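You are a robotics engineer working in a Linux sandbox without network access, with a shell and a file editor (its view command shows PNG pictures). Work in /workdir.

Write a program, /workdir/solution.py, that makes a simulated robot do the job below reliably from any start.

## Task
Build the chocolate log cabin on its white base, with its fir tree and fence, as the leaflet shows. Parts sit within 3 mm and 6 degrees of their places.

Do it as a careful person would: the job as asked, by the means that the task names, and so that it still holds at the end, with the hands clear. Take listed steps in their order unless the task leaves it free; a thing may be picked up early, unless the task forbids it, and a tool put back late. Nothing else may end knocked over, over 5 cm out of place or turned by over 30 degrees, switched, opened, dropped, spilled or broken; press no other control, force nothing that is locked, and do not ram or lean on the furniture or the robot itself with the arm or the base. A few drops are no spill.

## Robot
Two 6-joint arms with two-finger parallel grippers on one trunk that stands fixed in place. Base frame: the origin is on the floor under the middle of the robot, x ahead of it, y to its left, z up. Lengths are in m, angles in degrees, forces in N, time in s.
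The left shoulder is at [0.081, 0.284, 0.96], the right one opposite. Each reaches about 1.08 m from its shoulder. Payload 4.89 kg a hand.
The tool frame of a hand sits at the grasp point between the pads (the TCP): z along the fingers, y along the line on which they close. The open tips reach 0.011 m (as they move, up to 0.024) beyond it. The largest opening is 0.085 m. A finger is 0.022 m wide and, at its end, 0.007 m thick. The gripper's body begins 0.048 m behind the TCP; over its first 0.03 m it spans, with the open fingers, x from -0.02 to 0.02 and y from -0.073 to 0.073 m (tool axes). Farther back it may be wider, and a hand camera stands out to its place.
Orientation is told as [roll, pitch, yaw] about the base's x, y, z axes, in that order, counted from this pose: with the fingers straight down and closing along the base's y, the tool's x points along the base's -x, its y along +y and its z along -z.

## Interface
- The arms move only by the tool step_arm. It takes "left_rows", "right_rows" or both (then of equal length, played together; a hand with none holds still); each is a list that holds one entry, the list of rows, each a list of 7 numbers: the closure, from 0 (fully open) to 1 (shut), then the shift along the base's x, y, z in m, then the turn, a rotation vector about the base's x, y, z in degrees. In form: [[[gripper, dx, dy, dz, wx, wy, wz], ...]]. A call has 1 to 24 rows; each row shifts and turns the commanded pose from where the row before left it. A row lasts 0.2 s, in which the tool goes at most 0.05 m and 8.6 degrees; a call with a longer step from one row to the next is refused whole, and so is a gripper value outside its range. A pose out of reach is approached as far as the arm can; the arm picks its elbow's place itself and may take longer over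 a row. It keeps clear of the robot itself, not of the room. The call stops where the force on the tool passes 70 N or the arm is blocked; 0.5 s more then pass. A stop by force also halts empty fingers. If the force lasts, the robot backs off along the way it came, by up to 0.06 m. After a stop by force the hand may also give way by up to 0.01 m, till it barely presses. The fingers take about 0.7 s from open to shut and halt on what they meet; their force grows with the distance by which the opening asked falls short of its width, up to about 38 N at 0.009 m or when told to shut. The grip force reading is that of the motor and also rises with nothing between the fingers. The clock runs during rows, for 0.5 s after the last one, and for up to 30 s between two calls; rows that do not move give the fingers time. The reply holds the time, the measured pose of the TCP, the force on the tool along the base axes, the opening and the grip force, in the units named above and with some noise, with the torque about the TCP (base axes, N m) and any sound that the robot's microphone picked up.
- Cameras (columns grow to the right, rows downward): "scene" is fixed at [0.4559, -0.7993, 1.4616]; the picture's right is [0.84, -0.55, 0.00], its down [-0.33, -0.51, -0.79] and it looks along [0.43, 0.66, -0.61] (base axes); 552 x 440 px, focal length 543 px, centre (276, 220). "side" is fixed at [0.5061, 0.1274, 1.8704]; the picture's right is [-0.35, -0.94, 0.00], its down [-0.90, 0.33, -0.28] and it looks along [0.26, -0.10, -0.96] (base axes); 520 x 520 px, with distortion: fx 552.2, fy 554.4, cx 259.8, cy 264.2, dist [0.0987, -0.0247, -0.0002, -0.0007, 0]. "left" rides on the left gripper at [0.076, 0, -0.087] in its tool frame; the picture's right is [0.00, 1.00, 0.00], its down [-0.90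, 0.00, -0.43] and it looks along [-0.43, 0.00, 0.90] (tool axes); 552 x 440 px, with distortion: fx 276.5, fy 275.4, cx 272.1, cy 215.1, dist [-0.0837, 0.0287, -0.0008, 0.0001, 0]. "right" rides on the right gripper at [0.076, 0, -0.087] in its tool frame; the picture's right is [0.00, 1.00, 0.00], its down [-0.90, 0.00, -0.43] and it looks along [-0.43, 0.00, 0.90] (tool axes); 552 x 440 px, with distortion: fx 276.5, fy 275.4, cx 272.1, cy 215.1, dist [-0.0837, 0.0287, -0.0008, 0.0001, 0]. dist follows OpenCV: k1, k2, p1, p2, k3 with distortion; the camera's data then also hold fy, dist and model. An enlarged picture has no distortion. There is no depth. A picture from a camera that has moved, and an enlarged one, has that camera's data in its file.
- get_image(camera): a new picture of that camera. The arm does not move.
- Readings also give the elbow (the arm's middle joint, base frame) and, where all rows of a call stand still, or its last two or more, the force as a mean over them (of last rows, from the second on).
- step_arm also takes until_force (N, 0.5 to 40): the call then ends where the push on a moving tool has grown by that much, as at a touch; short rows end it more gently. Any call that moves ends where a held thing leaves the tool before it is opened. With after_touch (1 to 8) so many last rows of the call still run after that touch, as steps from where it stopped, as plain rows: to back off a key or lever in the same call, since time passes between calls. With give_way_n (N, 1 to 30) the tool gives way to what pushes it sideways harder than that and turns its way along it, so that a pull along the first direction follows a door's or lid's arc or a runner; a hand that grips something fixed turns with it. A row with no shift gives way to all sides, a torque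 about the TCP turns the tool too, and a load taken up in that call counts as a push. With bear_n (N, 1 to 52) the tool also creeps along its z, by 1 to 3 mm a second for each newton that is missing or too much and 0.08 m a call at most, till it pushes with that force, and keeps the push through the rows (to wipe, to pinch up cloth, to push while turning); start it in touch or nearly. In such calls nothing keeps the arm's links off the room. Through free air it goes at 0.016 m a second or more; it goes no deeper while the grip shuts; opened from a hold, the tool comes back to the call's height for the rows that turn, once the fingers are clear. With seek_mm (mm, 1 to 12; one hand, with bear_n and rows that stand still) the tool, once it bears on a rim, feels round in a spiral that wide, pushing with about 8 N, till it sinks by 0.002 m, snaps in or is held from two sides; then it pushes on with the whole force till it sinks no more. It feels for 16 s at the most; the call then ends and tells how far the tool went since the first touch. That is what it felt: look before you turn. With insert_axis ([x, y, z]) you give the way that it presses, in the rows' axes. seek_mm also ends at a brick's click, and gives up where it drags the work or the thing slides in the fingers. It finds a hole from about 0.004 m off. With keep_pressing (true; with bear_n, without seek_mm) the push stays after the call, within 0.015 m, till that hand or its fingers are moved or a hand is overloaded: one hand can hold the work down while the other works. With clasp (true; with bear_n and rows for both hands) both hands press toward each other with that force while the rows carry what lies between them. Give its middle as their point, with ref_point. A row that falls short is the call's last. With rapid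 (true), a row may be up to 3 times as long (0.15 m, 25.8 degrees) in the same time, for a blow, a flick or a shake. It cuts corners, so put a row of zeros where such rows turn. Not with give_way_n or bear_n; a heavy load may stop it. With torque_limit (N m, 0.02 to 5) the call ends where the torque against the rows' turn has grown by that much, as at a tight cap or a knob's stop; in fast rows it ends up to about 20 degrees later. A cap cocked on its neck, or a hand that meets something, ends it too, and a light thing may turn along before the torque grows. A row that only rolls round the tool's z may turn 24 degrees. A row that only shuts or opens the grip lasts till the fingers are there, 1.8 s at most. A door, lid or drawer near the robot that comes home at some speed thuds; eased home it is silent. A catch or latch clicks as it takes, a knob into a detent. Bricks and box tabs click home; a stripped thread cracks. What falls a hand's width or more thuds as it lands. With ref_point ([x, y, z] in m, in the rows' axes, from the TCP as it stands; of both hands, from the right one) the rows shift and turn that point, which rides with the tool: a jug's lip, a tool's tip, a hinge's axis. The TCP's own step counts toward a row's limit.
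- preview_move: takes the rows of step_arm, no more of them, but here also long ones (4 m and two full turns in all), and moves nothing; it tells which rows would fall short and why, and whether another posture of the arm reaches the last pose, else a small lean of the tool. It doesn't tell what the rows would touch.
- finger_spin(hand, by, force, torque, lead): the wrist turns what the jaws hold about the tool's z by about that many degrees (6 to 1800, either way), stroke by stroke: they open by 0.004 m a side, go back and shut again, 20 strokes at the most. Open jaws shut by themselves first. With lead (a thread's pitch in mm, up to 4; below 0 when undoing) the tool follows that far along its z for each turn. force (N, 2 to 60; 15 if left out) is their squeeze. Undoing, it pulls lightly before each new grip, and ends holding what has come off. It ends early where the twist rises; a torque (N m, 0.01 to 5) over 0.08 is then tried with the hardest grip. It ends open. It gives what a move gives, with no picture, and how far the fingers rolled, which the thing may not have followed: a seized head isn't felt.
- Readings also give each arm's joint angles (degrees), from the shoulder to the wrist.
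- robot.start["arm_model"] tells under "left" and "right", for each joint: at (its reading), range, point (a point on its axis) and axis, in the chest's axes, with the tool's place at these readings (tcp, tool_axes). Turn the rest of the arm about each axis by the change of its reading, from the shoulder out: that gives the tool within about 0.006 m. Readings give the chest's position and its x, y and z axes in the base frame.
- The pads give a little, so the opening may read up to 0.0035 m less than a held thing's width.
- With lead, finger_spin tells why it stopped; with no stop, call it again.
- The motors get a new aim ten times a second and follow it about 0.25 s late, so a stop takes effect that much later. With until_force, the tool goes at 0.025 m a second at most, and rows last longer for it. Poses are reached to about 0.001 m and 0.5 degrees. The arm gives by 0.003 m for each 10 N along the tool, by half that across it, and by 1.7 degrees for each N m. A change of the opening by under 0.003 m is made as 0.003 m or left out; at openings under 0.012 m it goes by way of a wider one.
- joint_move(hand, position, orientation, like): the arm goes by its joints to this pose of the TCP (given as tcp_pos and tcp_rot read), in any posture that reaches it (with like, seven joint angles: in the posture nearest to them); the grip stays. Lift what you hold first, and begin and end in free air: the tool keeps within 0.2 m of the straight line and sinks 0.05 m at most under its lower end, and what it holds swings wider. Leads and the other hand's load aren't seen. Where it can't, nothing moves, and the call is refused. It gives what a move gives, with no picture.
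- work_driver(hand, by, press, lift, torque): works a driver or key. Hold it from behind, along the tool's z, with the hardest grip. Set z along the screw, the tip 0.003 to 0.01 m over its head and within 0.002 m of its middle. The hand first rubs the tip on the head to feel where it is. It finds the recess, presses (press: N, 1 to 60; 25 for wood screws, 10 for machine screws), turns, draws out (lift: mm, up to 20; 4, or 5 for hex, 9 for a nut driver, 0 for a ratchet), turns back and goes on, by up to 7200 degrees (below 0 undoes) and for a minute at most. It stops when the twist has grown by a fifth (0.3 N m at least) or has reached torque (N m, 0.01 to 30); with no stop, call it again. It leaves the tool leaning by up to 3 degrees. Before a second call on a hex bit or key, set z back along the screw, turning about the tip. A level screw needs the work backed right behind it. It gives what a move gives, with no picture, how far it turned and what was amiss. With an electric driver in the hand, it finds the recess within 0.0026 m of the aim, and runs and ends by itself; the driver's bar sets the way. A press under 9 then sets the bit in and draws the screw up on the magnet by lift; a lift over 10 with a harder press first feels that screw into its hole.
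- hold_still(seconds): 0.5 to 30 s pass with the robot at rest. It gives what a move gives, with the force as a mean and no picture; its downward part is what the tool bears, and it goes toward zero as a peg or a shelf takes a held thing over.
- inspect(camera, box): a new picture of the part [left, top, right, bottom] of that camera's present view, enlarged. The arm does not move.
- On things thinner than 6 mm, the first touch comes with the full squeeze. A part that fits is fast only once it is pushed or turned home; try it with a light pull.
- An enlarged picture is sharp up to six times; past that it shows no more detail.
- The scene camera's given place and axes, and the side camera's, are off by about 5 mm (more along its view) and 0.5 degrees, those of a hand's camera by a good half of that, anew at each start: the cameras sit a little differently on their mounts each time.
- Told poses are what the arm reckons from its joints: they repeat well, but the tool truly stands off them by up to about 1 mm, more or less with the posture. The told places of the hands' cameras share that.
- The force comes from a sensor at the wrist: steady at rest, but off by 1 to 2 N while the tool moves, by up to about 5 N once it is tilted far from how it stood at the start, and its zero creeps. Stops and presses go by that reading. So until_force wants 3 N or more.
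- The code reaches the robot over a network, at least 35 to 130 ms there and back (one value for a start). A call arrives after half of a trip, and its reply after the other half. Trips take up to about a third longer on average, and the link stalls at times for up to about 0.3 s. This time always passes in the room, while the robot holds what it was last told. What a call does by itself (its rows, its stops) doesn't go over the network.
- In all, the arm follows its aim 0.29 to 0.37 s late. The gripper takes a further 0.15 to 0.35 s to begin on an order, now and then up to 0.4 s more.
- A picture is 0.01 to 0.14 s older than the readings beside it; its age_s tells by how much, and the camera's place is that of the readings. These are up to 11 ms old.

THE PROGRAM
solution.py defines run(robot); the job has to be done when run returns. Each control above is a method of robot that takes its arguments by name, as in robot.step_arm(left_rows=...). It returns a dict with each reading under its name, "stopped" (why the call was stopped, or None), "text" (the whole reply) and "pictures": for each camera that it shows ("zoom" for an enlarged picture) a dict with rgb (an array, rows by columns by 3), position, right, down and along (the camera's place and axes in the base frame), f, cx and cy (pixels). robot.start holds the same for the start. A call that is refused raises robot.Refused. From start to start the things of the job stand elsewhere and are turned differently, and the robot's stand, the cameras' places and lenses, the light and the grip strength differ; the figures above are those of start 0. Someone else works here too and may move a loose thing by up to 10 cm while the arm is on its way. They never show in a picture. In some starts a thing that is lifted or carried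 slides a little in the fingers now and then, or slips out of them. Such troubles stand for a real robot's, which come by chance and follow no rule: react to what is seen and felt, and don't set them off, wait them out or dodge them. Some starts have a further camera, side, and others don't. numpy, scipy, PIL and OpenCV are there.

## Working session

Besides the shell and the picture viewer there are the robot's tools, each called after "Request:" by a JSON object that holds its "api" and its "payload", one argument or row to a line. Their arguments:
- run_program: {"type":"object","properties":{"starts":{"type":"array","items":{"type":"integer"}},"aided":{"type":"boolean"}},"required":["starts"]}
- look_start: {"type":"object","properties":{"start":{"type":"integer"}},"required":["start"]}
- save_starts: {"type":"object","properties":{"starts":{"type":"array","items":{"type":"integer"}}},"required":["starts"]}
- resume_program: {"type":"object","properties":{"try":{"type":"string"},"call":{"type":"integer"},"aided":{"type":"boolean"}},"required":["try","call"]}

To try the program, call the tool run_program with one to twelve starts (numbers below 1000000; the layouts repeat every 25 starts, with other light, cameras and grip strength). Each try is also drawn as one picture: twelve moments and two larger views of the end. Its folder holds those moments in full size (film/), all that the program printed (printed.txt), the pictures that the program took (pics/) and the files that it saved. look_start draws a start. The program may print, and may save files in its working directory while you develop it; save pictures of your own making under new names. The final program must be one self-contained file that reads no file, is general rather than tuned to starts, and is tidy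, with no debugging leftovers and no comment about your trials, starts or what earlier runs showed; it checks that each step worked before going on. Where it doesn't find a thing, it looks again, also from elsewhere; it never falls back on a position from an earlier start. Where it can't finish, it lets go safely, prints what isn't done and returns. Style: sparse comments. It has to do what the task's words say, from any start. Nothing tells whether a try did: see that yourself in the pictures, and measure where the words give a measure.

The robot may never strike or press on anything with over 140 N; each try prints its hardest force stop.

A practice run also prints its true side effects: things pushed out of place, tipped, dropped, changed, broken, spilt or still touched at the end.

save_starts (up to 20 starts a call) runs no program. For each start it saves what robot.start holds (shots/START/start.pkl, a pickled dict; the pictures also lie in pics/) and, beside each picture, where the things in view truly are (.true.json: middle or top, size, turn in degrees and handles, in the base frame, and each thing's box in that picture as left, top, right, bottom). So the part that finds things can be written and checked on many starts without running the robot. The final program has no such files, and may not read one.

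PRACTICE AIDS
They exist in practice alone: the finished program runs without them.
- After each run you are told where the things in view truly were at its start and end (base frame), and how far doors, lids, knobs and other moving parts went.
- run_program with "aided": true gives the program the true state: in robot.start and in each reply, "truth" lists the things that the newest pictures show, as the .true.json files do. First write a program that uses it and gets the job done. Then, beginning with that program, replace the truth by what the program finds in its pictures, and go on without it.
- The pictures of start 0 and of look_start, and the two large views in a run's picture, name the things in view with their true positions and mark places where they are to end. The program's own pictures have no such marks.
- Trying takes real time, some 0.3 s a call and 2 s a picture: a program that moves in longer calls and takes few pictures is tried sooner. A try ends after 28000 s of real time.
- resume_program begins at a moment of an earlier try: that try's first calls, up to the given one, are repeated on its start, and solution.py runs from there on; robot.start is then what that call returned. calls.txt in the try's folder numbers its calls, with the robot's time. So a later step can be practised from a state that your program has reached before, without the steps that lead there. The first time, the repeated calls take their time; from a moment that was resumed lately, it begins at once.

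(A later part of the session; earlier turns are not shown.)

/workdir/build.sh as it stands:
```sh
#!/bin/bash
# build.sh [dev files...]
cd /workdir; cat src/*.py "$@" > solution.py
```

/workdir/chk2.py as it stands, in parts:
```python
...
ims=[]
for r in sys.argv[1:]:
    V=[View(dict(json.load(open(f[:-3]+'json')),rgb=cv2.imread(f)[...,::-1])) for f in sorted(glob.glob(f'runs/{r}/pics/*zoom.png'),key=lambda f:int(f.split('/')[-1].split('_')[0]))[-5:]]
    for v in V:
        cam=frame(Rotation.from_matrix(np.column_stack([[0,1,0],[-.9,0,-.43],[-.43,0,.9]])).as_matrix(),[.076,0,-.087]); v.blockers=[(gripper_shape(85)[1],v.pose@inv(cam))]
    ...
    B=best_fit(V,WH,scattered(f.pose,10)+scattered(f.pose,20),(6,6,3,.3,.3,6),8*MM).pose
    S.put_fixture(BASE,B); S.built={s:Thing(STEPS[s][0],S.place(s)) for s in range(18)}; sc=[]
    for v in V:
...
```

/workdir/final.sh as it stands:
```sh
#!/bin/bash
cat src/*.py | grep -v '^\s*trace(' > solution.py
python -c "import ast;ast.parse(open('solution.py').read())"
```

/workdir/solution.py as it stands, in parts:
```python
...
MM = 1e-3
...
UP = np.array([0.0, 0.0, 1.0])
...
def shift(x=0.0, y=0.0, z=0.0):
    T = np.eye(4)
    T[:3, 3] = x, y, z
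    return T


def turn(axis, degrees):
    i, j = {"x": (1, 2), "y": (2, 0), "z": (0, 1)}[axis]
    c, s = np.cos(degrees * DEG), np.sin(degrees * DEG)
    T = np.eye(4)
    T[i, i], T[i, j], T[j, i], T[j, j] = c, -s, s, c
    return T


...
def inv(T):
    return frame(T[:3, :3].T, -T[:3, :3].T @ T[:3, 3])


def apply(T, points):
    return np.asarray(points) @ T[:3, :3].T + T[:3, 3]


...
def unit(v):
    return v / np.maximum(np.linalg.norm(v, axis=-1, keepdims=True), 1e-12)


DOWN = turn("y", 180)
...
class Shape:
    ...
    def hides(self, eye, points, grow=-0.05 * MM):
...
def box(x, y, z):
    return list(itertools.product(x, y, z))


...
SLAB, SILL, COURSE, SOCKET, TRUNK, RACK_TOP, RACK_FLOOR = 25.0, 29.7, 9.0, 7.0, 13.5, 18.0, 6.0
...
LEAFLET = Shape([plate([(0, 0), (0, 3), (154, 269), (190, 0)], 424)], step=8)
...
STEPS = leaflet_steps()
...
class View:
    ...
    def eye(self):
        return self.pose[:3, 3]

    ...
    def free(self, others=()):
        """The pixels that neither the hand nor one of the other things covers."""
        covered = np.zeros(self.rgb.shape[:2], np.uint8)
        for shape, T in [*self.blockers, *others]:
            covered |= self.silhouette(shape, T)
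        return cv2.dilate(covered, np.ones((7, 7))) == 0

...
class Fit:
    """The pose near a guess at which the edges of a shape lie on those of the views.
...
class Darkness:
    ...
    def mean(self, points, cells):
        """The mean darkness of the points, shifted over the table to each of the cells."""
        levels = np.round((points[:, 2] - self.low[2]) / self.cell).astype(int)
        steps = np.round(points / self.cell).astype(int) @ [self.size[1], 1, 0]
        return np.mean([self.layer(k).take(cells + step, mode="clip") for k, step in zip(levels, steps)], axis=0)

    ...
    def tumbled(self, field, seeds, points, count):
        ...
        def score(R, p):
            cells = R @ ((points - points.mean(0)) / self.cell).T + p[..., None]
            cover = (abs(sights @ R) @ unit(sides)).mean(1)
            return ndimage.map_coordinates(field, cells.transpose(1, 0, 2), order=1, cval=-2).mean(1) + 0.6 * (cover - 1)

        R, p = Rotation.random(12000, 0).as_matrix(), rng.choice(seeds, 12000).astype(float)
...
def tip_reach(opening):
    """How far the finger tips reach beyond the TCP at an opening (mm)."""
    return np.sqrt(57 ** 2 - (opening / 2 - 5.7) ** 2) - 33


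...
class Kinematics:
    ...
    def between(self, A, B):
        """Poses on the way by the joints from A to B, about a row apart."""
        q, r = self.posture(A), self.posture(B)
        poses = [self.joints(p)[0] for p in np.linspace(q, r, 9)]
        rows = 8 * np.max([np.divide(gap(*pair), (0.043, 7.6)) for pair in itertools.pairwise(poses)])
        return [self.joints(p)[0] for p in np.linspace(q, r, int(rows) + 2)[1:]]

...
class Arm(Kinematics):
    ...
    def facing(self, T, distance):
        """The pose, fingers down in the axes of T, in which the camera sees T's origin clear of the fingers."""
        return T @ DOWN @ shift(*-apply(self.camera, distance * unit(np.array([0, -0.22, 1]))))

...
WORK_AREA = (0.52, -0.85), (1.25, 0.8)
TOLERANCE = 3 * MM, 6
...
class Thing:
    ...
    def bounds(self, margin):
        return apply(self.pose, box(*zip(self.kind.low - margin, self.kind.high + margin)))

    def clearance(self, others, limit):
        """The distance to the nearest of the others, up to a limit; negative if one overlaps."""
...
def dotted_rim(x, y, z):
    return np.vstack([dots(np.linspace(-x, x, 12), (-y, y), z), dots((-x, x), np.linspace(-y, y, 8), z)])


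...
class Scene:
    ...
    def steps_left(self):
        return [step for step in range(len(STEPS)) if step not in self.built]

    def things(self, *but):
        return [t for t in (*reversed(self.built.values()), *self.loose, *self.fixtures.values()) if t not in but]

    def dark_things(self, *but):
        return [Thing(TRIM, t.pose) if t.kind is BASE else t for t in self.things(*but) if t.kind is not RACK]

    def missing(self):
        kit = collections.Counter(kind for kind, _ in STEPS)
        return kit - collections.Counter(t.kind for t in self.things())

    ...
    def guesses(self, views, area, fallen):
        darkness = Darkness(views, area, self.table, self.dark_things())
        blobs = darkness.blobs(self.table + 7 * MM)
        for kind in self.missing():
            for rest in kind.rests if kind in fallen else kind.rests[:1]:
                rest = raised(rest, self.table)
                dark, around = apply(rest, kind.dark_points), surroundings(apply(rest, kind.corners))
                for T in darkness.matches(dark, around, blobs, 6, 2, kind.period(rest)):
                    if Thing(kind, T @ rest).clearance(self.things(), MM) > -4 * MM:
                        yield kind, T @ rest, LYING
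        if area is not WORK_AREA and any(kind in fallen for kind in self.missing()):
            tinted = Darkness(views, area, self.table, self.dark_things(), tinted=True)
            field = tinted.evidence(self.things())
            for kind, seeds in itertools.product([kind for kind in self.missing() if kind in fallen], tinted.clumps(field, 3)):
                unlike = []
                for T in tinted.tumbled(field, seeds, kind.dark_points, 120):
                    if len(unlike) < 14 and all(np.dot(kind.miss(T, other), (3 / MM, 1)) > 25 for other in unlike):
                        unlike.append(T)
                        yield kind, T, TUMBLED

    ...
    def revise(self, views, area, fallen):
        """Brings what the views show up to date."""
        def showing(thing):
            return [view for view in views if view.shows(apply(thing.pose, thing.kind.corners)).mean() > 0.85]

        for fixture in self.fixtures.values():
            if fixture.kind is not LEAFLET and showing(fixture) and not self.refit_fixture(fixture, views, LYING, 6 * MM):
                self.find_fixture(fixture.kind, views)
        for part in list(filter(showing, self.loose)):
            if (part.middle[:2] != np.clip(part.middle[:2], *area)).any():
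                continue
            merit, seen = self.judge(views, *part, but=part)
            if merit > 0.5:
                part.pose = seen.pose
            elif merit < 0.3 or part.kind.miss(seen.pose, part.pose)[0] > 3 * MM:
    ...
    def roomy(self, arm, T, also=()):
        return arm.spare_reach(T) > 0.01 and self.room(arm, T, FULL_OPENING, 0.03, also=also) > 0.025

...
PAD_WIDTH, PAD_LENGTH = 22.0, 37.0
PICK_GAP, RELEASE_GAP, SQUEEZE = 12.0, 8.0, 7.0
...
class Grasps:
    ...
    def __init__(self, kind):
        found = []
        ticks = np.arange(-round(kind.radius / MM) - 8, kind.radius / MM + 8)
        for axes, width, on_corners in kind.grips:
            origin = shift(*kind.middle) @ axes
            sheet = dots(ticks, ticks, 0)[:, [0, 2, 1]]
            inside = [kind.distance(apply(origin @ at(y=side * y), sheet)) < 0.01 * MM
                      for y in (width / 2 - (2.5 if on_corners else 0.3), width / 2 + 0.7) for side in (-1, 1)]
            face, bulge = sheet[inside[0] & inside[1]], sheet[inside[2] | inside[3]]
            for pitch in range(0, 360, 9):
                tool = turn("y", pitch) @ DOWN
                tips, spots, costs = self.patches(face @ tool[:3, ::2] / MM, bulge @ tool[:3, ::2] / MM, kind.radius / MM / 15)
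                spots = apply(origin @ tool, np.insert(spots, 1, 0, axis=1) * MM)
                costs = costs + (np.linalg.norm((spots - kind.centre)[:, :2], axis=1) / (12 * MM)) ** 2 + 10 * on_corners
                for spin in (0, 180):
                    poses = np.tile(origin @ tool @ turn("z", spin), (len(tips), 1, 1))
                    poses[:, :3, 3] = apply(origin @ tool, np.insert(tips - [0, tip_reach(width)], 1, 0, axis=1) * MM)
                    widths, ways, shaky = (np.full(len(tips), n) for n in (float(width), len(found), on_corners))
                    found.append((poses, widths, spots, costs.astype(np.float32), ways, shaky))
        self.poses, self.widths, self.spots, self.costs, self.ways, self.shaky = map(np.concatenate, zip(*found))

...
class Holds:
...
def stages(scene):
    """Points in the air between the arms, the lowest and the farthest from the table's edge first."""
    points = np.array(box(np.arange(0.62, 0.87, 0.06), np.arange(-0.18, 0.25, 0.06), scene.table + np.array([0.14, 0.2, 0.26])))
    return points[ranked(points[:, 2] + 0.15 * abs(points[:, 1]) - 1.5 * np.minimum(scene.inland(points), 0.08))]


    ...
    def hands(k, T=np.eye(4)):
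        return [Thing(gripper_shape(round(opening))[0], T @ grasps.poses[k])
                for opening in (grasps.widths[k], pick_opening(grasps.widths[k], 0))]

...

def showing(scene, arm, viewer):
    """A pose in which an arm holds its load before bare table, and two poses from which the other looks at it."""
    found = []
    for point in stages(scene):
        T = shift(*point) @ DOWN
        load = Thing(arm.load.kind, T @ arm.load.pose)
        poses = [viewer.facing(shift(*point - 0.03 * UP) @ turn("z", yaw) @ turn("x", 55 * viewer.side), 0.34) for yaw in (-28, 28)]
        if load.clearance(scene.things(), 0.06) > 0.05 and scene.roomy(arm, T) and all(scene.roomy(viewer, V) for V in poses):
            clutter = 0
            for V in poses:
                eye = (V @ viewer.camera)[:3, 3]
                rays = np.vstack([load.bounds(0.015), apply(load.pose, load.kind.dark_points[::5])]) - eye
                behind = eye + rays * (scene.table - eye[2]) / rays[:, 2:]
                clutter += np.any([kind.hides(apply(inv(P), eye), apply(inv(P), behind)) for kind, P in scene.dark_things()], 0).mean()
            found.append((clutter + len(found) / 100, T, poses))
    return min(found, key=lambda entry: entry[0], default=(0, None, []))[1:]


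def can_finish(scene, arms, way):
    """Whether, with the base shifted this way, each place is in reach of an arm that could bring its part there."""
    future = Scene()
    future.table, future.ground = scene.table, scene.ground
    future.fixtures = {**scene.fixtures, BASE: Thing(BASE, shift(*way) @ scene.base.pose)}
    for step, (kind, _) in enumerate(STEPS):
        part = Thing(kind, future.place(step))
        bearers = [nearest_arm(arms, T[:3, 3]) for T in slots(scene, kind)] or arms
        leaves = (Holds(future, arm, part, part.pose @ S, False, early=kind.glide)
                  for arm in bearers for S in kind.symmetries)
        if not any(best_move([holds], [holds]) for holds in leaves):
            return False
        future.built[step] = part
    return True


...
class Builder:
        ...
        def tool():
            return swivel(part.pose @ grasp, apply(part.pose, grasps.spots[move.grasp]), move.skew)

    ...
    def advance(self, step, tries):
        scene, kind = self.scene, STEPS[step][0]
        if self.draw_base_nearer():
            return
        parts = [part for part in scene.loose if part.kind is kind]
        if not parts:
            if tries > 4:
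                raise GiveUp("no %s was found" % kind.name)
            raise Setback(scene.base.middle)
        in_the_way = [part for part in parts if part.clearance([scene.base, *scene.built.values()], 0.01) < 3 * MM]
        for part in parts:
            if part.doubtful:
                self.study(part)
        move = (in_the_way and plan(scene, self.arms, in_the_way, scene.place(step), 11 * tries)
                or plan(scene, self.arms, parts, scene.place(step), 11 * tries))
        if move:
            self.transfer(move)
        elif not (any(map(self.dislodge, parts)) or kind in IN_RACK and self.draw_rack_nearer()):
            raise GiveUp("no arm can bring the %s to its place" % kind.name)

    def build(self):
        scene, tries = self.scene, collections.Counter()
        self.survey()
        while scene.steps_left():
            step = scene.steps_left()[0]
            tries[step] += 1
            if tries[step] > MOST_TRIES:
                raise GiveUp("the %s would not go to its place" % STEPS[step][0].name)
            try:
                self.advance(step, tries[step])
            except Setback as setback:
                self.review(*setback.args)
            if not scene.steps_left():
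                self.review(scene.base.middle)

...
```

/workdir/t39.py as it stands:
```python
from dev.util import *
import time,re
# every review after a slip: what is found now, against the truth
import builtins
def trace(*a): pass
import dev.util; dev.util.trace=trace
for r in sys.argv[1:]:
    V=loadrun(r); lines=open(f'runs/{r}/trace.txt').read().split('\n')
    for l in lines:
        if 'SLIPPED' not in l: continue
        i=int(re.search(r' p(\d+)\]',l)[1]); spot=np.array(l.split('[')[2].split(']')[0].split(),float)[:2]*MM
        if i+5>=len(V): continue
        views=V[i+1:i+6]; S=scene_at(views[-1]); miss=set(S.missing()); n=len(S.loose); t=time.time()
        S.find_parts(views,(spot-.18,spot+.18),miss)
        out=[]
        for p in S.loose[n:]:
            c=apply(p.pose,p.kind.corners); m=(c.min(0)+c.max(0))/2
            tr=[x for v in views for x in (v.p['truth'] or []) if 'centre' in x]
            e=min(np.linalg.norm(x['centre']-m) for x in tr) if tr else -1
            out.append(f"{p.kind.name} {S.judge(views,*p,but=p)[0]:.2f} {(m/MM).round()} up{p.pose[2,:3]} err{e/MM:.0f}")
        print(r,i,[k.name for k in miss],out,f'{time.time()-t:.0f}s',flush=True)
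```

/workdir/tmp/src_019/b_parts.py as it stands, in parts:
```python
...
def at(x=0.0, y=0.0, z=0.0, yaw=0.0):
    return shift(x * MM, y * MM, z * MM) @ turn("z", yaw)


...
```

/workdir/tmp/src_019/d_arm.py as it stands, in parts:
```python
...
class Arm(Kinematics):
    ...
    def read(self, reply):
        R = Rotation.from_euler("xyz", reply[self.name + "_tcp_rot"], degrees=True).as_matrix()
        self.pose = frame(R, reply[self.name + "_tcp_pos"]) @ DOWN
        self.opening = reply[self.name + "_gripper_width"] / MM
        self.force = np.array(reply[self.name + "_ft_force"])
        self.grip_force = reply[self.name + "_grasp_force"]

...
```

View /workdir/tmp/a.png

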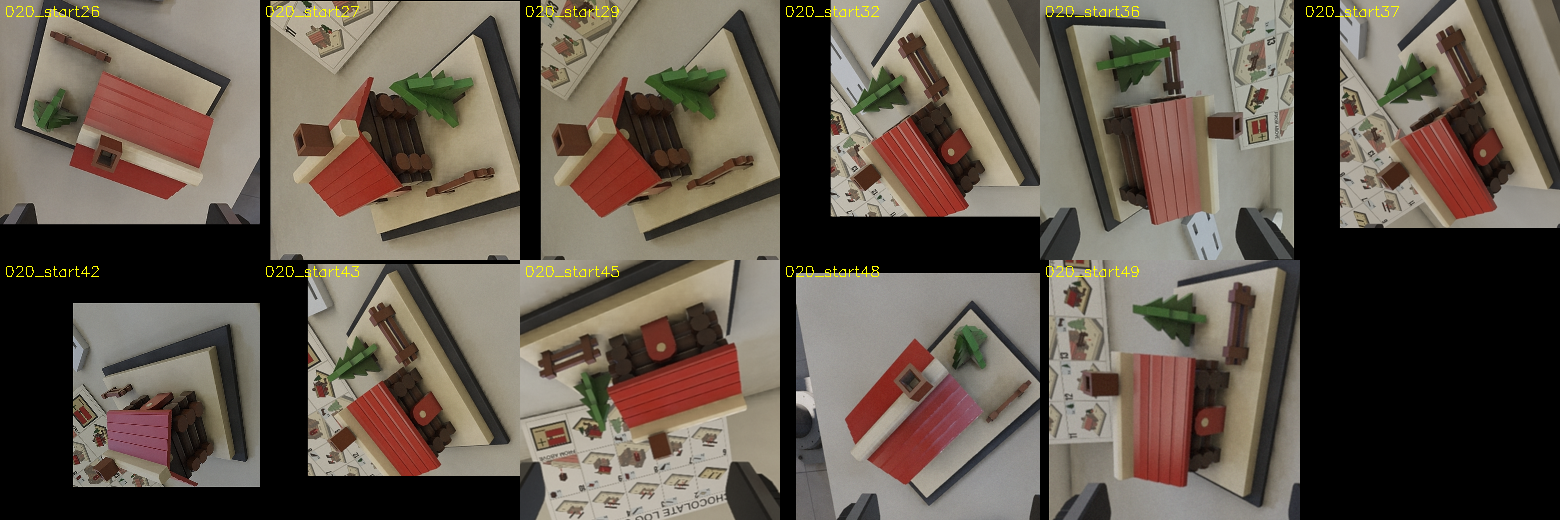

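```bash
cd /workdir && python - <<'EOF'
s=open('chk2.py').read()
s=s.replace("for r in sys.argv[1:]:\n","for r in sys.argv[1:]:\n    r,b=r.split(':'); bx,by,ba=map(float,b.split(','))\n")
i=s.index("    eyes="); j=s.index("    S.put_fixture")
s=s[:i]+"    B=at(bx,by,740,ba)\n"+s[j:]
open('chk2.py','w').write(s)
EOF
OMP_NUM_THREADS=1 python chk2.py 020_start32:735,-163,-93 020_start42:788,-176,-22 020_start43:858,-100,-90 020_start48:847,-112,36; awk 'length>120 {print FILENAME": "$0}' src/*.py | grep -v "trace(" | cut -c1-175
```

```text
020_start32 base 0.61 | roof 0.5mm 0.2d (0.57) | lower 0.4mm 0.5d (0.48) | upper 0.9mm 0.1d (0.52) | fence 0.5mm 0.5d (0.52)
020_start42 base 0.51 | roof 0.3mm 0.1d (0.57) | lower 0.8mm 0.3d (0.53) | upper 0.7mm 0.2d (0.53) | fence 0.5mm 0.2d (0.57)
020_start43 base 0.60 | roof 0.7mm 0.3d (0.54) | lower 0.8mm 1.4d (0.44) | upper 0.8mm 0.4d (0.51) | fence 0.6mm 0.7d (0.49)
020_start48 base 0.50 | roof 0.6mm 0.5d (0.49) | lower 0.9mm 0.2d (0.40) | upper 1.2mm 0.7d (0.43) | fence 0.3mm 0.8d (0.48)
src/c_vision.py:     return max((Fit(views, shape, T, *limits, **options) for T in guesses), key=lambda fit: fit.score * fit.count ** 0.3)
src/c_vision.py:         self.sources = [(v, np.dstack([v.darkness(tinted), np.ones_like(v.gloom)]) * v.free(known)[..., None]) for v in views]
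src/c_vision.py:             return ndimage.map_coordinates(field, cells.transpose(1, 0, 2), order=1, cval=-2).mean(1) + 0.6 * (cover - 1)
src/e_scene.py:         return np.vstack([sills, dotted_rim(124, 84, 6)]), np.vstack([dotted_rim(106, 68, SLAB), dotted_rim(140, 100, 0)])
src/e_scene.py:         miss = max(np.divide(part.kind.miss(far.pose if far.score > near.score + 0.06 else near.pose, place), TOLERANCE))
src/e_scene.py:             for kind, seeds in itertools.product([kind for kind in self.missing() if kind in fallen], tinted.clumps(field, 3)):
src/e_scene.py:             if fixture.kind is not LEAFLET and showing(fixture) and not self.refit_fixture(fixture, views, LYING, 6 * MM):
src/f_plan.py:                 tips, spots, costs = self.patches(face @ tool[:3, ::2] / MM, bulge @ tool[:3, ::2] / MM, kind.radius / MM / 15)
src/f_plan.py:                 costs = costs + (np.linalg.norm((spots - kind.centre)[:, :2], axis=1) / (12 * MM)) ** 2 + 10 * on_corners
src/f_plan.py:     sag = 4 + (PAD_WIDTH / 2 - 4) * abs(sideways) + ((widths + PICK_GAP) / 2 + 7) * abs(rolled) - (tip_reach(widths) - 4) * down
src/f_plan.py:     places = (t.pose for t in waiting if t.clearance(scene.things(), 0.02) > 0.016 and t.clearance([scene.base], 1) > 0.055)
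src/f_plan.py:     points = np.array(box(np.arange(0.62, 0.87, 0.06), np.arange(-0.18, 0.25, 0.06), scene.table + np.array([0.14, 0.2, 0.26])))
src/f_plan.py:         seconds = [(leave.costs + grasps.costs + ((apart - 95) / 15) ** 2, leave) for leave in leaves if leave.arm is not take.arm]
src/f_plan.py:                        if all(hand.clearance(hands(k), 0.01) > GOOD_ROOM for hand in hands(j)) and leave.crowding(j) < np.inf)
src/f_plan.py:     for tilt, arm, yaw in itertools.product((0, 25, 45), sorted(arms, key=lambda arm: arm.side * centre[1]), (0, 90, 45, -45)):
src/f_plan.py:         poses = [viewer.facing(shift(*point - 0.03 * UP) @ turn("z", yaw) @ turn("x", 55 * viewer.side), 0.34) for yaw in (-28, 28)]
src/f_plan.py:         if load.clearance(scene.things(), 0.06) > 0.05 and scene.roomy(arm, T) and all(scene.roomy(viewer, V) for V in poses):
src/f_plan.py:                 clutter += np.any([kind.hides(apply(inv(P), eye), apply(inv(P), behind)) for kind, P in scene.dark_things()], 0).mean()
src/g_build.py:         step = next((s for s in scene.steps_left() if STEPS[s][0] is kind and kind.miss(move.goal, scene.place(s))[0] < MM), None)
src/g_build.py:         print("Not finished: %s. Not in place: %s." % (reason, ", ".join("%d x %s" % item[::-1] for item in left.items())))
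```

```bash
cd /workdir && cat > tmp/e14.py <<'EOF'
import sys; sys.path.insert(0,'/workdir')
from dev.ed import *
sub('''    return max((Fit(views, shape, T, *limits, **options) for T in guesses), key=lambda fit: fit.score * fit.count ** 0.3)
''','''    fits = (Fit(views, shape, T, *limits, **options) for T in guesses)
    return max(fits, key=lambda fit: fit.score * fit.count ** 0.3)
''')
sub('''v.free(known)[..., None]) for v in views]
''','''v.free(known)[..., None])
                        for v in views]
''')
sub('''            cover = (abs(sights @ R) @ unit(sides)).mean(1)
            return ndimage.map_coordinates(field, cells.transpose(1, 0, 2), order=1, cval=-2).mean(1) + 0.6 * (cover - 1)
''','''            support = ndimage.map_coordinates(field, cells.transpose(1, 0, 2), order=1, cval=-2).mean(1)
            cover = (abs(sights @ R) @ unit(sides)).mean(1)
            return support + 0.6 * (cover - 1)
''')
sub('''        return np.vstack([sills, dotted_rim(124, 84, 6)]), np.vstack([dotted_rim(106, 68, SLAB), dotted_rim(140, 100, 0)])
''','''        return (np.vstack([sills, dotted_rim(124, 84, 6)]),
                np.vstack([dotted_rim(106, 68, SLAB), dotted_rim(140, 100, 0)]))
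''')
sub('''        miss = max(np.divide(part.kind.miss(far.pose if far.score > near.score + 0.06 else near.pose, place), TOLERANCE))
''','''        seen = far if far.score > near.score + 0.06 else near
        miss = max(np.divide(part.kind.miss(seen.pose, place), TOLERANCE))
''')
sub('''        if area is not WORK_AREA and any(kind in fallen for kind in self.missing()):
''','''        lost = [kind for kind in self.missing() if kind in fallen]
        if lost and area is not WORK_AREA:
''')
sub('itertools.product([kind for kind in self.missing() if kind in fallen], tinted','itertools.product(lost, tinted')
sub('''        for fixture in self.fixtures.values():
            if fixture.kind is not LEAFLET and showing(fixture) and not self''','''        for fixture in filter(showing, self.fixtures.values()):
            if fixture.kind is not LEAFLET and not self''')
sub('''        ticks = np.arange(-round(kind.radius / MM) - 8, kind.radius / MM + 8)
''','''        ticks, step = np.arange(-round(kind.radius / MM) - 8, kind.radius / MM + 8), kind.radius / MM / 15
''')
sub('bulge @ tool[:3, ::2] / MM, kind.radius / MM / 15)','bulge @ tool[:3, ::2] / MM, step)')
sub('costs = costs + (np.linalg.norm((spots','costs += (np.linalg.norm((spots')
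sub('''    sag = 4 + (PAD_WIDTH / 2 - 4) * abs(sideways) + ((widths + PICK_GAP) / 2 + 7) * abs(rolled) - (tip_reach(widths) - 4) * down
''','''    sag = (4 + (PAD_WIDTH / 2 - 4) * abs(sideways) + ((widths + PICK_GAP) / 2 + 7) * abs(rolled)
           - (tip_reach(widths) - 4) * down)
''')
sub('''    places = (t.pose for t in waiting if t.clearance''','''    places = (t.pose for t in waiting
              if t.clearance''')
sub('''    points = np.array(box(np.arange(0.62, 0.87, 0.06), np.arange(-0.18, 0.25, 0.06), scene.table + np.array([0.14, 0.2, 0.26])))
''','''    levels = scene.table + np.array([0.14, 0.2, 0.26])
    points = np.array(box(np.arange(0.62, 0.87, 0.06), np.arange(-0.18, 0.25, 0.06), levels))
''')
sub('''** 2, leave) for leave in leaves if leave.arm''','''** 2, leave)
                   for leave in leaves if leave.arm''')
sub('''for hand in hands(j)) and leave.crowding''','''for hand in hands(j))
                       and leave.crowding''')
sub('''    for tilt, arm, yaw in itertools.product((0, 25, 45), sorted(arms, key=lambda arm: arm.side * centre[1]), (0, 90, 45, -45)):
''','''    arms = sorted(arms, key=lambda arm: arm.side * centre[1])
    for tilt, arm, yaw in itertools.product((0, 25, 45), arms, (0, 90, 45, -45)):
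''')
between('''def showing(scene, arm, viewer):''','''def can_finish(''','''def showing(scene, arm, viewer):
    """A pose in which an arm holds its load before bare table, and two poses from which the other looks at it."""
    def clutter(load, eye):
        rays = np.vstack([load.bounds(0.015), apply(load.pose, load.kind.dark_points[::5])]) - eye
        behind = eye + rays * (scene.table - eye[2]) / rays[:, 2:]
        hidden = [kind.hides(apply(inv(P), eye), apply(inv(P), behind)) for kind, P in scene.dark_things()]
        return np.any(hidden, axis=0).mean()

    found = []
    for point in stages(scene):
        T = shift(*point) @ DOWN
        load = Thing(arm.load.kind, T @ arm.load.pose)
        poses = [viewer.facing(shift(*point - 0.03 * UP) @ turn("z", yaw) @ turn("x", 55 * viewer.side), 0.34)
                 for yaw in (-28, 28)]
        if (load.clearance(scene.things(), 0.06) > 0.05 and scene.roomy(arm, T)
                and all(scene.roomy(viewer, V) for V in poses)):
            found.append((sum(clutter(load, (V @ viewer.camera)[:3, 3]) for V in poses) + len(found) / 100, T, poses))
    return min(found, key=lambda entry: entry[0], default=(0, None, []))[1:]


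''')
sub('''        step = next((s for s in scene.steps_left() if STEPS[s][0]''','''        step = next((s for s in scene.steps_left()
                     if STEPS[s][0]''')
sub('''        print("Not finished: %s. Not in place: %s." % (reason, ", ".join("%d x %s" % item[::-1] for item in left.items())))
''','''        print(f"Not finished: {reason}.")
        print("Not in place:", ", ".join(f"{count} x {name}" for name, count in left.items()))
''')
sub('"no %s was found" % kind.name','f"no {kind.name} was found"')
sub('"no arm can bring the %s to its place" % kind.name','f"no arm can bring the {kind.name} to its place"')
sub('"the %s would not go to its place" % STEPS[step][0].name','f"the {STEPS[step][0].name} would not go to its place"')
EOF
python tmp/e14.py && ./final.sh && awk 'length>120' solution.py | wc -l; python - <<'EOF'
import ast,re,collections
src=open('/workdir/solution.py').read(); t=ast.parse(src)
names=collections.Counter(re.findall(r'[A-Za-z_]\w*',src))
for n in ast.walk(t):
    if isinstance(n,(ast.FunctionDef,ast.ClassDef)) and names[n.name]<2: print('unused def',n.name)
    if isinstance(n,ast.Attribute) and isinstance(n.ctx,ast.Store) and not any(isinstance(m,ast.Attribute) and m.attr==n.attr and isinstance(m.ctx,ast.Load) for m in ast.walk(t)): print('unused attr',n.attr)
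    if isinstance(n,(ast.FunctionDef,ast.Module)):
        st={m.id for m in ast.walk(n) if isinstance(m,ast.Name) and isinstance(m.ctx,ast.Store)}|({a.arg for a in n.args.args} if isinstance(n,ast.FunctionDef) else set())
        ld={m.id for m in ast.walk(n) if isinstance(m,ast.Name) and isinstance(m.ctx,ast.Load)}
        if st-ld-{'_','self'}: print('unused var',getattr(n,'name','module'),st-ld)
EOF
./build.sh dev/hooks.py; cp -r src tmp/src_021; OMP_NUM_THREADS=1 python t39.py 020_start32 020_start43
```

```text
0
unused var module {'_', 'doubtful'}
unused def run
unused def __iter__
020_start32 53 ['long log'] ['long log 0.66 [829.   3. 750.] up[0.01 0.59 0.81] err1'] 8s
020_start32 114 ['gable'] ['gable 0.66 [701. 303. 748.] up[ 0.01 -1.   -0.1 ] err15'] 5s
020_start43 146 ['fence'] ['fence 0.73 [ 993. -476.  743.] up[-0.01  1.   -0.01] err384'] 2s
```

Request:
{"api": "run_program", "payload": {
  "starts": [34,31,35,38,39,40,41,44],
  "aided": true
}}

```text
start 34: the program ran to its end; ended at 907 s after 546 calls; force stops 0; side effects: none; picture: runs/021_start34/film.png
truly, at the start (base frame, m): showpiece base middle [0.845, -0.007, 0.76], turned 135.0 degrees; long chocolate log middle [0.66, 0.068, 0.749], turned 94.0 degrees; long chocolate log middle [0.759, 0.241, 0.749], turned -88.0 degrees; short chocolate log middle [1.028, 0.458, 0.749], turned -127.0 degrees; short chocolate log middle [0.857, 0.401, 0.749], turned -108.0 degrees; long chocolate log middle [0.683, 0.374, 0.749], turned -91.0 degrees; long chocolate log middle [0.829, 0.253, 0.749], turned -99.0 degrees; short chocolate log middle [0.749, 0.435, 0.749], turned -85.0 degrees; short chocolate log middle [0.642, 0.402, 0.749], turned 93.0 degrees;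 long chocolate log middle [0.908, 0.267, 0.749], turned -112.0 degrees; long chocolate log middle [1.04, 0.225, 0.749], turned 178.0 degrees; chocolate gable middle [0.656, 0.222, 0.763], turned -109.0 degrees; chocolate gable middle [1.052, 0.347, 0.763], turned 2.0 degrees; chocolate roof middle [0.705, -0.252, 0.772], turned -96.0 degrees; chocolate chimney middle [0.725, -0.353, 0.753], turned -79.0 degrees; chocolate door piece middle [0.848, -0.224, 0.773], turned -81.0 degrees
truly, at the end (base frame, m): showpiece base middle [0.82, -0.021, 0.76], turned 135.0 degrees; long chocolate log middle [0.854, -0.032, 0.779], turned -45.0 degrees; long chocolate log middle [0.809, -0.078, 0.779], turned -45.0 degrees; short chocolate log middle [0.8, -0.024, 0.806], turned -135.0 degrees; short chocolate log middle [0.863, -0.087, 0.806], turned -134.0 degrees; long chocolate log middle [0.854, -0.032, 0.815], turned 135.0 degrees; long chocolate log middle [0.809, -0.077, 0.797], turned -45.0 degrees; short chocolate log middle [0.799, -0.023, 0.788], turned -135.0 degrees; short chocolate log middle [0.863, -0.087, 0.788], turned 45.0 degrees; long chocolate log middle [0.854, -0.032, 0.797], turned 135.0 degrees; long chocolate log middle [0.809, -0.077, 0.815], turned 136.0 degrees; chocolate gable middle [0.863, -0.086, 0.838], turned 45.0 degrees; chocolate gable middle [0.799, -0.023, 0.838], turned 45.0 degrees; chocolate roof middle [0.831, -0.054, 0.857], turned 135.0 degrees; chocolate chimney middle [0.806, -0.029, 0.891], turned -45.0 degrees; chocolate door piece middle [0.865, -0.021, 0.786], turned 136.0 degrees

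start 31: the program ran to its end; ended at 995 s after 604 calls; force stops 0; side effects: none; picture: runs/021_start31/film.png
truly, at the start (base frame, m): showpiece base middle [0.825, -0.074, 0.76], turned -88.0 degrees; long chocolate log middle [0.645, 0.159, 0.749], turned 73.0 degrees; long chocolate log middle [0.662, -0.129, 0.749], turned -105.0 degrees; short chocolate log middle [0.767, 0.339, 0.749], turned 87.0 degrees; short chocolate log middle [0.694, 0.296, 0.749], turned -89.0 degrees; long chocolate log middle [0.974, 0.106, 0.749], turned -111.0 degrees; long chocolate log middle [0.856, 0.187, 0.749], turned 151.0 degrees; short chocolate log middle [0.916, 0.261, 0.749], turned 179.0 degrees; short chocolate log middle [0.85, 0.374, 0.749], turned -120.0 degrees; long chocolate log middle [0.764, 0.089, 0.749], turned -1.0 degrees; long chocolate log middle [1.069, 0.229, 0.749], turned -2.0 degrees; chocolate gable middle [0.951, 0.422, 0.763], turned 25.0 degrees; chocolate gable middle [0.741, 0.183, 0.763], turned 79.0 degrees; chocolate roof middle [0.736, -0.367, 0.772], turned 125.0 degrees; chocolate chimney middle [0.868, -0.534, 0.753], turned -7.0 degrees; chocolate door piece middle [0.903, -0.266, 0.773], turned -102.0 degrees
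truly, at the end (base frame, m): showpiece base middle [0.825, -0.074, 0.76], turned -88.0 degrees; long chocolate log middle [0.809, -0.043, 0.779], turned 92.0 degrees; long chocolate log middle [0.808, -0.042, 0.797], turned -89.0 degrees; short chocolate log middle [0.841, -0.087, 0.806], turned 1.0 degrees; short chocolate log middle [0.841, -0.087, 0.788], turned 1.0 degrees; long chocolate log middle [0.873, -0.041, 0.815], turned -88.0 degrees; long chocolate log middle [0.872, -0.041, 0.797], turned 91.0 degrees; short chocolate log middle [0.84, 0.004, 0.806], turned -178.0 degrees; short chocolate log middle [0.838, 0.003, 0.788], turned -178.0 degrees; long chocolate log middle [0.872, -0.041, 0.779], turned 92.0 degrees; long chocolate log middle [0.809, -0.042, 0.815], turned -89.0 degrees; chocolate gable middle [0.84, 0.003, 0.838], turned 2.0 degrees; chocolate gable middle [0.842, -0.087, 0.838], turned 2.0 degrees; chocolate roof middle [0.841, -0.042, 0.857], turned -89.0 degrees; chocolate chimney middle [0.842, -0.078, 0.892], turned -89.0 degrees; chocolate door piece middle [0.793, -0.043, 0.786], turned -87.0 degrees

start 35: the program ran to its end; ended at 831 s after 505 calls; force stops 0; side effects: none; picture: runs/021_start35/film.png
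truly, at the start (base frame, m): showpiece base middle [0.795, -0.06, 0.76], turned -87.0 degrees; long chocolate log middle [0.693, 0.159, 0.749], turned -108.0 degrees; long chocolate log middle [0.705, 0.255, 0.749], turned 2.0 degrees; short chocolate log middle [0.663, 0.376, 0.749], turned 97.0 degrees; short chocolate log middle [0.946, 0.376, 0.749], turned 163.0 degrees; long chocolate log middle [0.759, 0.16, 0.749], turned -84.0 degrees; long chocolate log middle [0.881, 0.162, 0.749], turned -83.0 degrees; short chocolate log middle [0.807, 0.315, 0.749], turned -83.0 degrees; short chocolate log middle [0.839, 0.48, 0.749], turned 31.0 degrees; long chocolate log middle [0.95, -0.121, 0.749], turned -79.0 degrees; long chocolate log middle [0.972, 0.08, 0.749], turned -59.0 degrees; chocolate gable middle [1.046, 0.332, 0.763], turned 92.0 degrees; chocolate gable middle [0.97, 0.225, 0.763], turned -172.0 degrees; chocolate roof middle [0.722, -0.301, 0.772], turned 96.0 degrees; chocolate chimney middle [0.728, -0.436, 0.753], turned 132.0 degrees; chocolate door piece middle [0.857, -0.306, 0.773], turned -78.0 degrees
truly, at the end (base frame, m): showpiece base middle [0.795, -0.06, 0.76], turned -87.0 degrees; long chocolate log middle [0.841, -0.027, 0.779], turned -87.0 degrees; long chocolate log middle [0.777, -0.029, 0.779], turned -88.0 degrees; short chocolate log middle [0.808, 0.018, 0.806], turned 2.0 degrees; short chocolate log middle [0.811, -0.073, 0.806], turned -177.0 degrees; long chocolate log middle [0.778, -0.029, 0.797], turned -88.0 degrees; long chocolate log middle [0.842, -0.027, 0.797], turned 93.0 degrees; short chocolate log middle [0.807, 0.017, 0.788], turned 2.0 degrees; short chocolate log middle [0.811, -0.073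, 0.788], turned 2.0 degrees; long chocolate log middle [0.842, -0.026, 0.815], turned 93.0 degrees; long chocolate log middle [0.778, -0.029, 0.815], turned -87.0 degrees; chocolate gable middle [0.812, -0.073, 0.838], turned -177.0 degrees; chocolate gable middle [0.807, 0.017, 0.838], turned -177.0 degrees; chocolate roof middle [0.809, -0.028, 0.857], turned -87.0 degrees; chocolate chimney middle [0.811, -0.064, 0.891], turned 3.0 degrees; chocolate door piece middle [0.762, -0.03, 0.786], turned -87.0 degrees

start 38: the program ran to its end; ended at 943 s after 568 calls; force stops 0; side effects: none; picture: runs/021_start38/film.png
truly, at the start (base frame, m): showpiece base middle [0.777, -0.135, 0.76], turned 87.0 degrees; long chocolate log middle [0.714, 0.084, 0.749], turned -77.0 degrees; long chocolate log middle [0.771, 0.139, 0.749], turned 86.0 degrees; short chocolate log middle [0.692, 0.216, 0.749], turned -86.0 degrees; short chocolate log middle [0.655, 0.3, 0.749], turned 90.0 degrees; long chocolate log middle [1.029, 0.115, 0.749], turned -9.0 degrees; long chocolate log middle [0.813, 0.11, 0.749], turned -89.0 degrees; short chocolate log middle [0.77, 0.357, 0.749], turned 176.0 degrees; short chocolate log middle [0.824, 0.26, 0.749], turned -92.0 degrees; long chocolate log middle [0.902, 0.126, 0.749], turned -125.0 degrees; long chocolate log middle [0.957, -0.155, 0.749], turned 128.0 degrees; chocolate gable middle [0.885, 0.269, 0.763], turned -68.0 degrees; chocolate gable middle [0.98, 0.343, 0.763], turned 19.0 degrees; chocolate roof middle [0.732, -0.439, 0.772], turned -7.0 degrees; chocolate chimney middle [0.996, -0.346, 0.753], turned 21.0 degrees; chocolate door piece middle [0.859, -0.357, 0.773], turned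 -83.0 degrees
truly, at the end (base frame, m): showpiece base middle [0.777, -0.135, 0.76], turned 87.0 degrees; long chocolate log middle [0.791, -0.168, 0.779], turned -93.0 degrees; long chocolate log middle [0.727, -0.164, 0.779], turned -93.0 degrees; short chocolate log middle [0.756, -0.212, 0.788], turned 177.0 degrees; short chocolate log middle [0.757, -0.211, 0.806], turned -3.0 degrees; long chocolate log middle [0.728, -0.164, 0.815], turned -94.0 degrees; long chocolate log middle [0.791, -0.168, 0.797], turned -93.0 degrees; short chocolate log middle [0.762, -0.121, 0.788], turned 176.0 degrees; short chocolate log middle [0.762, -0.121, 0.806], turned -4.0 degrees; long chocolate log middle [0.728, -0.164, 0.797], turned 86.0 degrees; long chocolate log middle [0.791, -0.168, 0.815], turned -94.0 degrees; chocolate gable middle [0.761, -0.122, 0.838], turned -3.0 degrees; chocolate gable middle [0.756, -0.211, 0.838], turned -3.0 degrees; chocolate roof middle [0.759, -0.166, 0.857], turned 87.0 degrees; chocolate chimney middle [0.761, -0.131, 0.891], turned -3.0 degrees; chocolate door piece middle [0.806, -0.169, 0.786], turned 87.0 degrees

start 39: the program ran to its end; ended at 820 s after 518 calls; force stops 0; side effects: none; picture: runs/021_start39/film.png
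truly, at the start (base frame, m): showpiece base middle [0.771, -0.04, 0.76], turned -99.0 degrees; long chocolate log middle [0.649, 0.188, 0.749], turned -92.0 degrees; long chocolate log middle [0.718, 0.196, 0.749], turned -80.0 degrees; short chocolate log middle [0.659, 0.341, 0.749], turned -95.0 degrees; short chocolate log middle [0.744, 0.346, 0.749], turned -22.0 degrees; long chocolate log middle [0.773, 0.216, 0.749], turned -98.0 degrees; long chocolate log middle [0.837, 0.184, 0.749], turned -103.0 degrees; short chocolate log middle [0.756, 0.449, 0.749], turned -142.0 degrees; short chocolate log middle [0.929, 0.211, 0.749], turned 91.0 degrees; long chocolate log middle [1.073, 0.247, 0.749], turned -8.0 degrees; long chocolate log middle [0.98, 0.112, 0.749], turned -91.0 degrees; chocolate gable middle [0.88, 0.33, 0.763], turned 36.0 degrees; chocolate gable middle [1.07, 0.341, 0.763], turned -71.0 degrees; chocolate roof middle [0.715, -0.318, 0.772], turned -74.0 degrees; chocolate chimney middle [0.749, -0.501, 0.753], turned 176.0 degrees; chocolate door piece middle [0.9, -0.298, 0.773], turned -118.0 degrees
truly, at the end (base frame, m): showpiece base middle [0.771, -0.04, 0.76], turned -99.0 degrees; long chocolate log middle [0.76, -0.006, 0.797], turned 81.0 degrees; long chocolate log middle [0.824, -0.016, 0.779], turned 81.0 degrees; short chocolate log middle [0.798, 0.033, 0.806], turned 171.0 degrees; short chocolate log middle [0.799, 0.033, 0.788], turned -9.0 degrees; long chocolate log middle [0.76, -0.006, 0.779], turned -99.0 degrees; long chocolate log middle [0.823, -0.016, 0.797], turned -99.0 degrees; short chocolate log middle [0.785, -0.056, 0.788], turned 171.0 degrees; short chocolate log middle [0.784, -0.056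, 0.806], turned 171.0 degrees; long chocolate log middle [0.76, -0.007, 0.815], turned -99.0 degrees; long chocolate log middle [0.823, -0.017, 0.815], turned -99.0 degrees; chocolate gable middle [0.798, 0.034, 0.838], turned -9.0 degrees; chocolate gable middle [0.784, -0.056, 0.838], turned -9.0 degrees; chocolate roof middle [0.791, -0.011, 0.857], turned -99.0 degrees; chocolate chimney middle [0.785, -0.047, 0.891], turned 81.0 degrees; chocolate door piece middle [0.745, -0.003, 0.786], turned -99.0 degrees

start 40: the program ran to its end; ended at 1068 s after 598 calls; force stops 0; side effects: none; picture: runs/021_start40/film.png
truly, at the start (base frame, m): showpiece base middle [0.83, -0.121, 0.76], turned 23.0 degrees; long chocolate log middle [0.644, 0.132, 0.749], turned -100.0 degrees; long chocolate log middle [0.816, 0.358, 0.749], turned -113.0 degrees; short chocolate log middle [0.988, 0.108, 0.749], turned 67.0 degrees; short chocolate log middle [0.754, 0.372, 0.749], turned -86.0 degrees; long chocolate log middle [0.736, 0.137, 0.749], turned 48.0 degrees; long chocolate log middle [0.833, 0.168, 0.749], turned -90.0 degrees; short chocolate log middle [1.012, 0.247, 0.749], turned 95.0 degrees; short chocolate log middle [1.026, 0.396, 0.749], turned -10.0 degrees; long chocolate log middle [0.877, 0.109, 0.749], turned -98.0 degrees; long chocolate log middle [0.928, 0.103, 0.749], turned -95.0 degrees; chocolate gable middle [0.733, 0.247, 0.763], turned -15.0 degrees; chocolate gable middle [0.908, 0.283, 0.763], turned -89.0 degrees; chocolate roof middle [0.737, -0.427, 0.772], turned 94.0 degrees; chocolate chimney middle [0.785, -0.595, 0.753], turned -116.0 degrees; chocolate door piece middle [0.854, -0.354, 0.773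], turned -73.0 degrees
truly, at the end (base frame, m): showpiece base middle [0.83, -0.121, 0.76], turned 23.0 degrees; long chocolate log middle [0.807, -0.149, 0.779], turned -157.0 degrees; long chocolate log middle [0.782, -0.09, 0.797], turned -156.0 degrees; short chocolate log middle [0.835, -0.102, 0.806], turned -67.0 degrees; short chocolate log middle [0.752, -0.137, 0.788], turned -67.0 degrees; long chocolate log middle [0.807, -0.149, 0.797], turned 24.0 degrees; long chocolate log middle [0.782, -0.09, 0.779], turned 24.0 degrees; short chocolate log middle [0.752, -0.137, 0.806], turned 113.0 degrees; short chocolate log middle [0.835, -0.102, 0.788], turned -67.0 degrees; long chocolate log middle [0.78, -0.091, 0.815], turned 23.0 degrees; long chocolate log middle [0.806, -0.15, 0.815], turned 23.0 degrees; chocolate gable middle [0.752, -0.138, 0.838], turned -66.0 degrees; chocolate gable middle [0.835, -0.103, 0.838], turned -66.0 degrees; chocolate roof middle [0.794, -0.12, 0.857], turned 23.0 degrees; chocolate chimney middle [0.827, -0.106, 0.892], turned -157.0 degrees; chocolate door piece middle [0.813, -0.163, 0.786], turned 25.0 degrees

start 41: the program ran to its end; ended at 748 s after 470 calls; force stops 0; side effects: none; picture: runs/021_start41/film.png
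truly, at the start (base frame, m): showpiece base middle [0.807, 0.005, 0.76], turned -97.0 degrees; long chocolate log middle [0.679, 0.239, 0.749], turned -101.0 degrees; long chocolate log middle [0.725, 0.245, 0.749], turned -88.0 degrees; short chocolate log middle [0.747, 0.539, 0.749], turned 60.0 degrees; short chocolate log middle [0.666, 0.378, 0.749], turned -84.0 degrees; long chocolate log middle [0.784, 0.258, 0.749], turned -93.0 degrees; long chocolate log middle [0.829, 0.244, 0.749], turned -94.0 degrees; short chocolate log middle [0.797, 0.395, 0.749], turned -96.0 degrees; short chocolate log middle [0.625, 0.258, 0.749], turned -93.0 degrees; long chocolate log middle [0.895, 0.232, 0.749], turned -77.0 degrees; long chocolate log middle [0.993, 0.039, 0.749], turned 53.0 degrees; chocolate gable middle [0.986, 0.271, 0.763], turned -21.0 degrees; chocolate gable middle [0.97, 0.437, 0.763], turned 3.0 degrees; chocolate roof middle [0.703, -0.233, 0.772], turned 102.0 degrees; chocolate chimney middle [0.722, -0.422, 0.753], turned -176.0 degrees; chocolate door piece middle [0.878, -0.201, 0.773], turned -117.0 degrees
truly, at the end (base frame, m): showpiece base middle [0.807, 0.005, 0.76], turned -97.0 degrees; long chocolate log middle [0.795, 0.039, 0.797], turned -97.0 degrees; long chocolate log middle [0.795, 0.038, 0.779], turned 83.0 degrees; short chocolate log middle [0.832, 0.079, 0.806], turned -7.0 degrees; short chocolate log middle [0.821, -0.01, 0.806], turned 173.0 degrees; long chocolate log middle [0.858, 0.031, 0.779], turned -97.0 degrees; long chocolate log middle [0.859, 0.031, 0.797], turned -98.0 degrees; short chocolate log middle [0.832, 0.08, 0.788], turned 173.0 degrees; short chocolate log middle [0.821, -0.01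, 0.788], turned -7.0 degrees; long chocolate log middle [0.795, 0.038, 0.815], turned -97.0 degrees; long chocolate log middle [0.858, 0.032, 0.815], turned 83.0 degrees; chocolate gable middle [0.821, -0.01, 0.838], turned -7.0 degrees; chocolate gable middle [0.832, 0.08, 0.838], turned -7.0 degrees; chocolate roof middle [0.826, 0.035, 0.857], turned -97.0 degrees; chocolate chimney middle [0.823, -0.001, 0.891], turned 83.0 degrees; chocolate door piece middle [0.78, 0.041, 0.786], turned -95.0 degrees

start 44: the program ran to its end; ended at 903 s after 547 calls; force stops 0; side effects: none; picture: runs/021_start44/film.png
truly, at the start (base frame, m): showpiece base middle [0.791, -0.048, 0.76], turned -174.0 degrees; long chocolate log middle [0.69, 0.185, 0.749], turned 31.0 degrees; long chocolate log middle [0.825, 0.49, 0.749], turned -169.0 degrees; short chocolate log middle [0.654, 0.327, 0.749], turned -91.0 degrees; short chocolate log middle [0.724, 0.388, 0.749], turned 75.0 degrees; long chocolate log middle [0.789, 0.229, 0.749], turned -84.0 degrees; long chocolate log middle [0.84, 0.249, 0.749], turned -86.0 degrees; short chocolate log middle [0.781, 0.374, 0.749], turned -89.0 degrees; short chocolate log middle [0.84, 0.402, 0.749], turned -115.0 degrees; long chocolate log middle [0.881, 0.245, 0.749], turned -88.0 degrees; long chocolate log middle [0.992, 0.284, 0.749], turned -157.0 degrees; chocolate gable middle [1.016, 0.395, 0.763], turned -83.0 degrees; chocolate gable middle [0.923, 0.409, 0.763], turned -92.0 degrees; chocolate roof middle [0.744, -0.455, 0.772], turned 0.0 degrees; chocolate chimney middle [0.675, -0.22, 0.753], turned -59.0 degrees; chocolate door piece middle [0.845, -0.207, 0.773], turned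 -92.0 degrees
truly, at the end (base frame, m): showpiece base middle [0.791, -0.047, 0.76], turned -174.0 degrees; long chocolate log middle [0.828, -0.092, 0.779], turned 6.0 degrees; long chocolate log middle [0.822, -0.028, 0.797], turned -174.0 degrees; short chocolate log middle [0.87, -0.056, 0.806], turned -84.0 degrees; short chocolate log middle [0.78, -0.065, 0.806], turned 96.0 degrees; long chocolate log middle [0.82, -0.028, 0.779], turned 6.0 degrees; long chocolate log middle [0.822, -0.029, 0.815], turned 6.0 degrees; short chocolate log middle [0.78, -0.065, 0.788], turned -84.0 degrees; short chocolate log middle [0.869, -0.055, 0.788], turned 96.0 degrees; long chocolate log middle [0.828, -0.092, 0.815], turned 6.0 degrees; long chocolate log middle [0.828, -0.092, 0.797], turned -174.0 degrees; chocolate gable middle [0.78, -0.065, 0.838], turned 96.0 degrees; chocolate gable middle [0.869, -0.055, 0.838], turned 96.0 degrees; chocolate roof middle [0.825, -0.06, 0.857], turned -174.0 degrees; chocolate chimney middle [0.788, -0.064, 0.891], turned -174.0 degrees; chocolate door piece middle [0.82, -0.013, 0.786], turned -173.0 degrees
```

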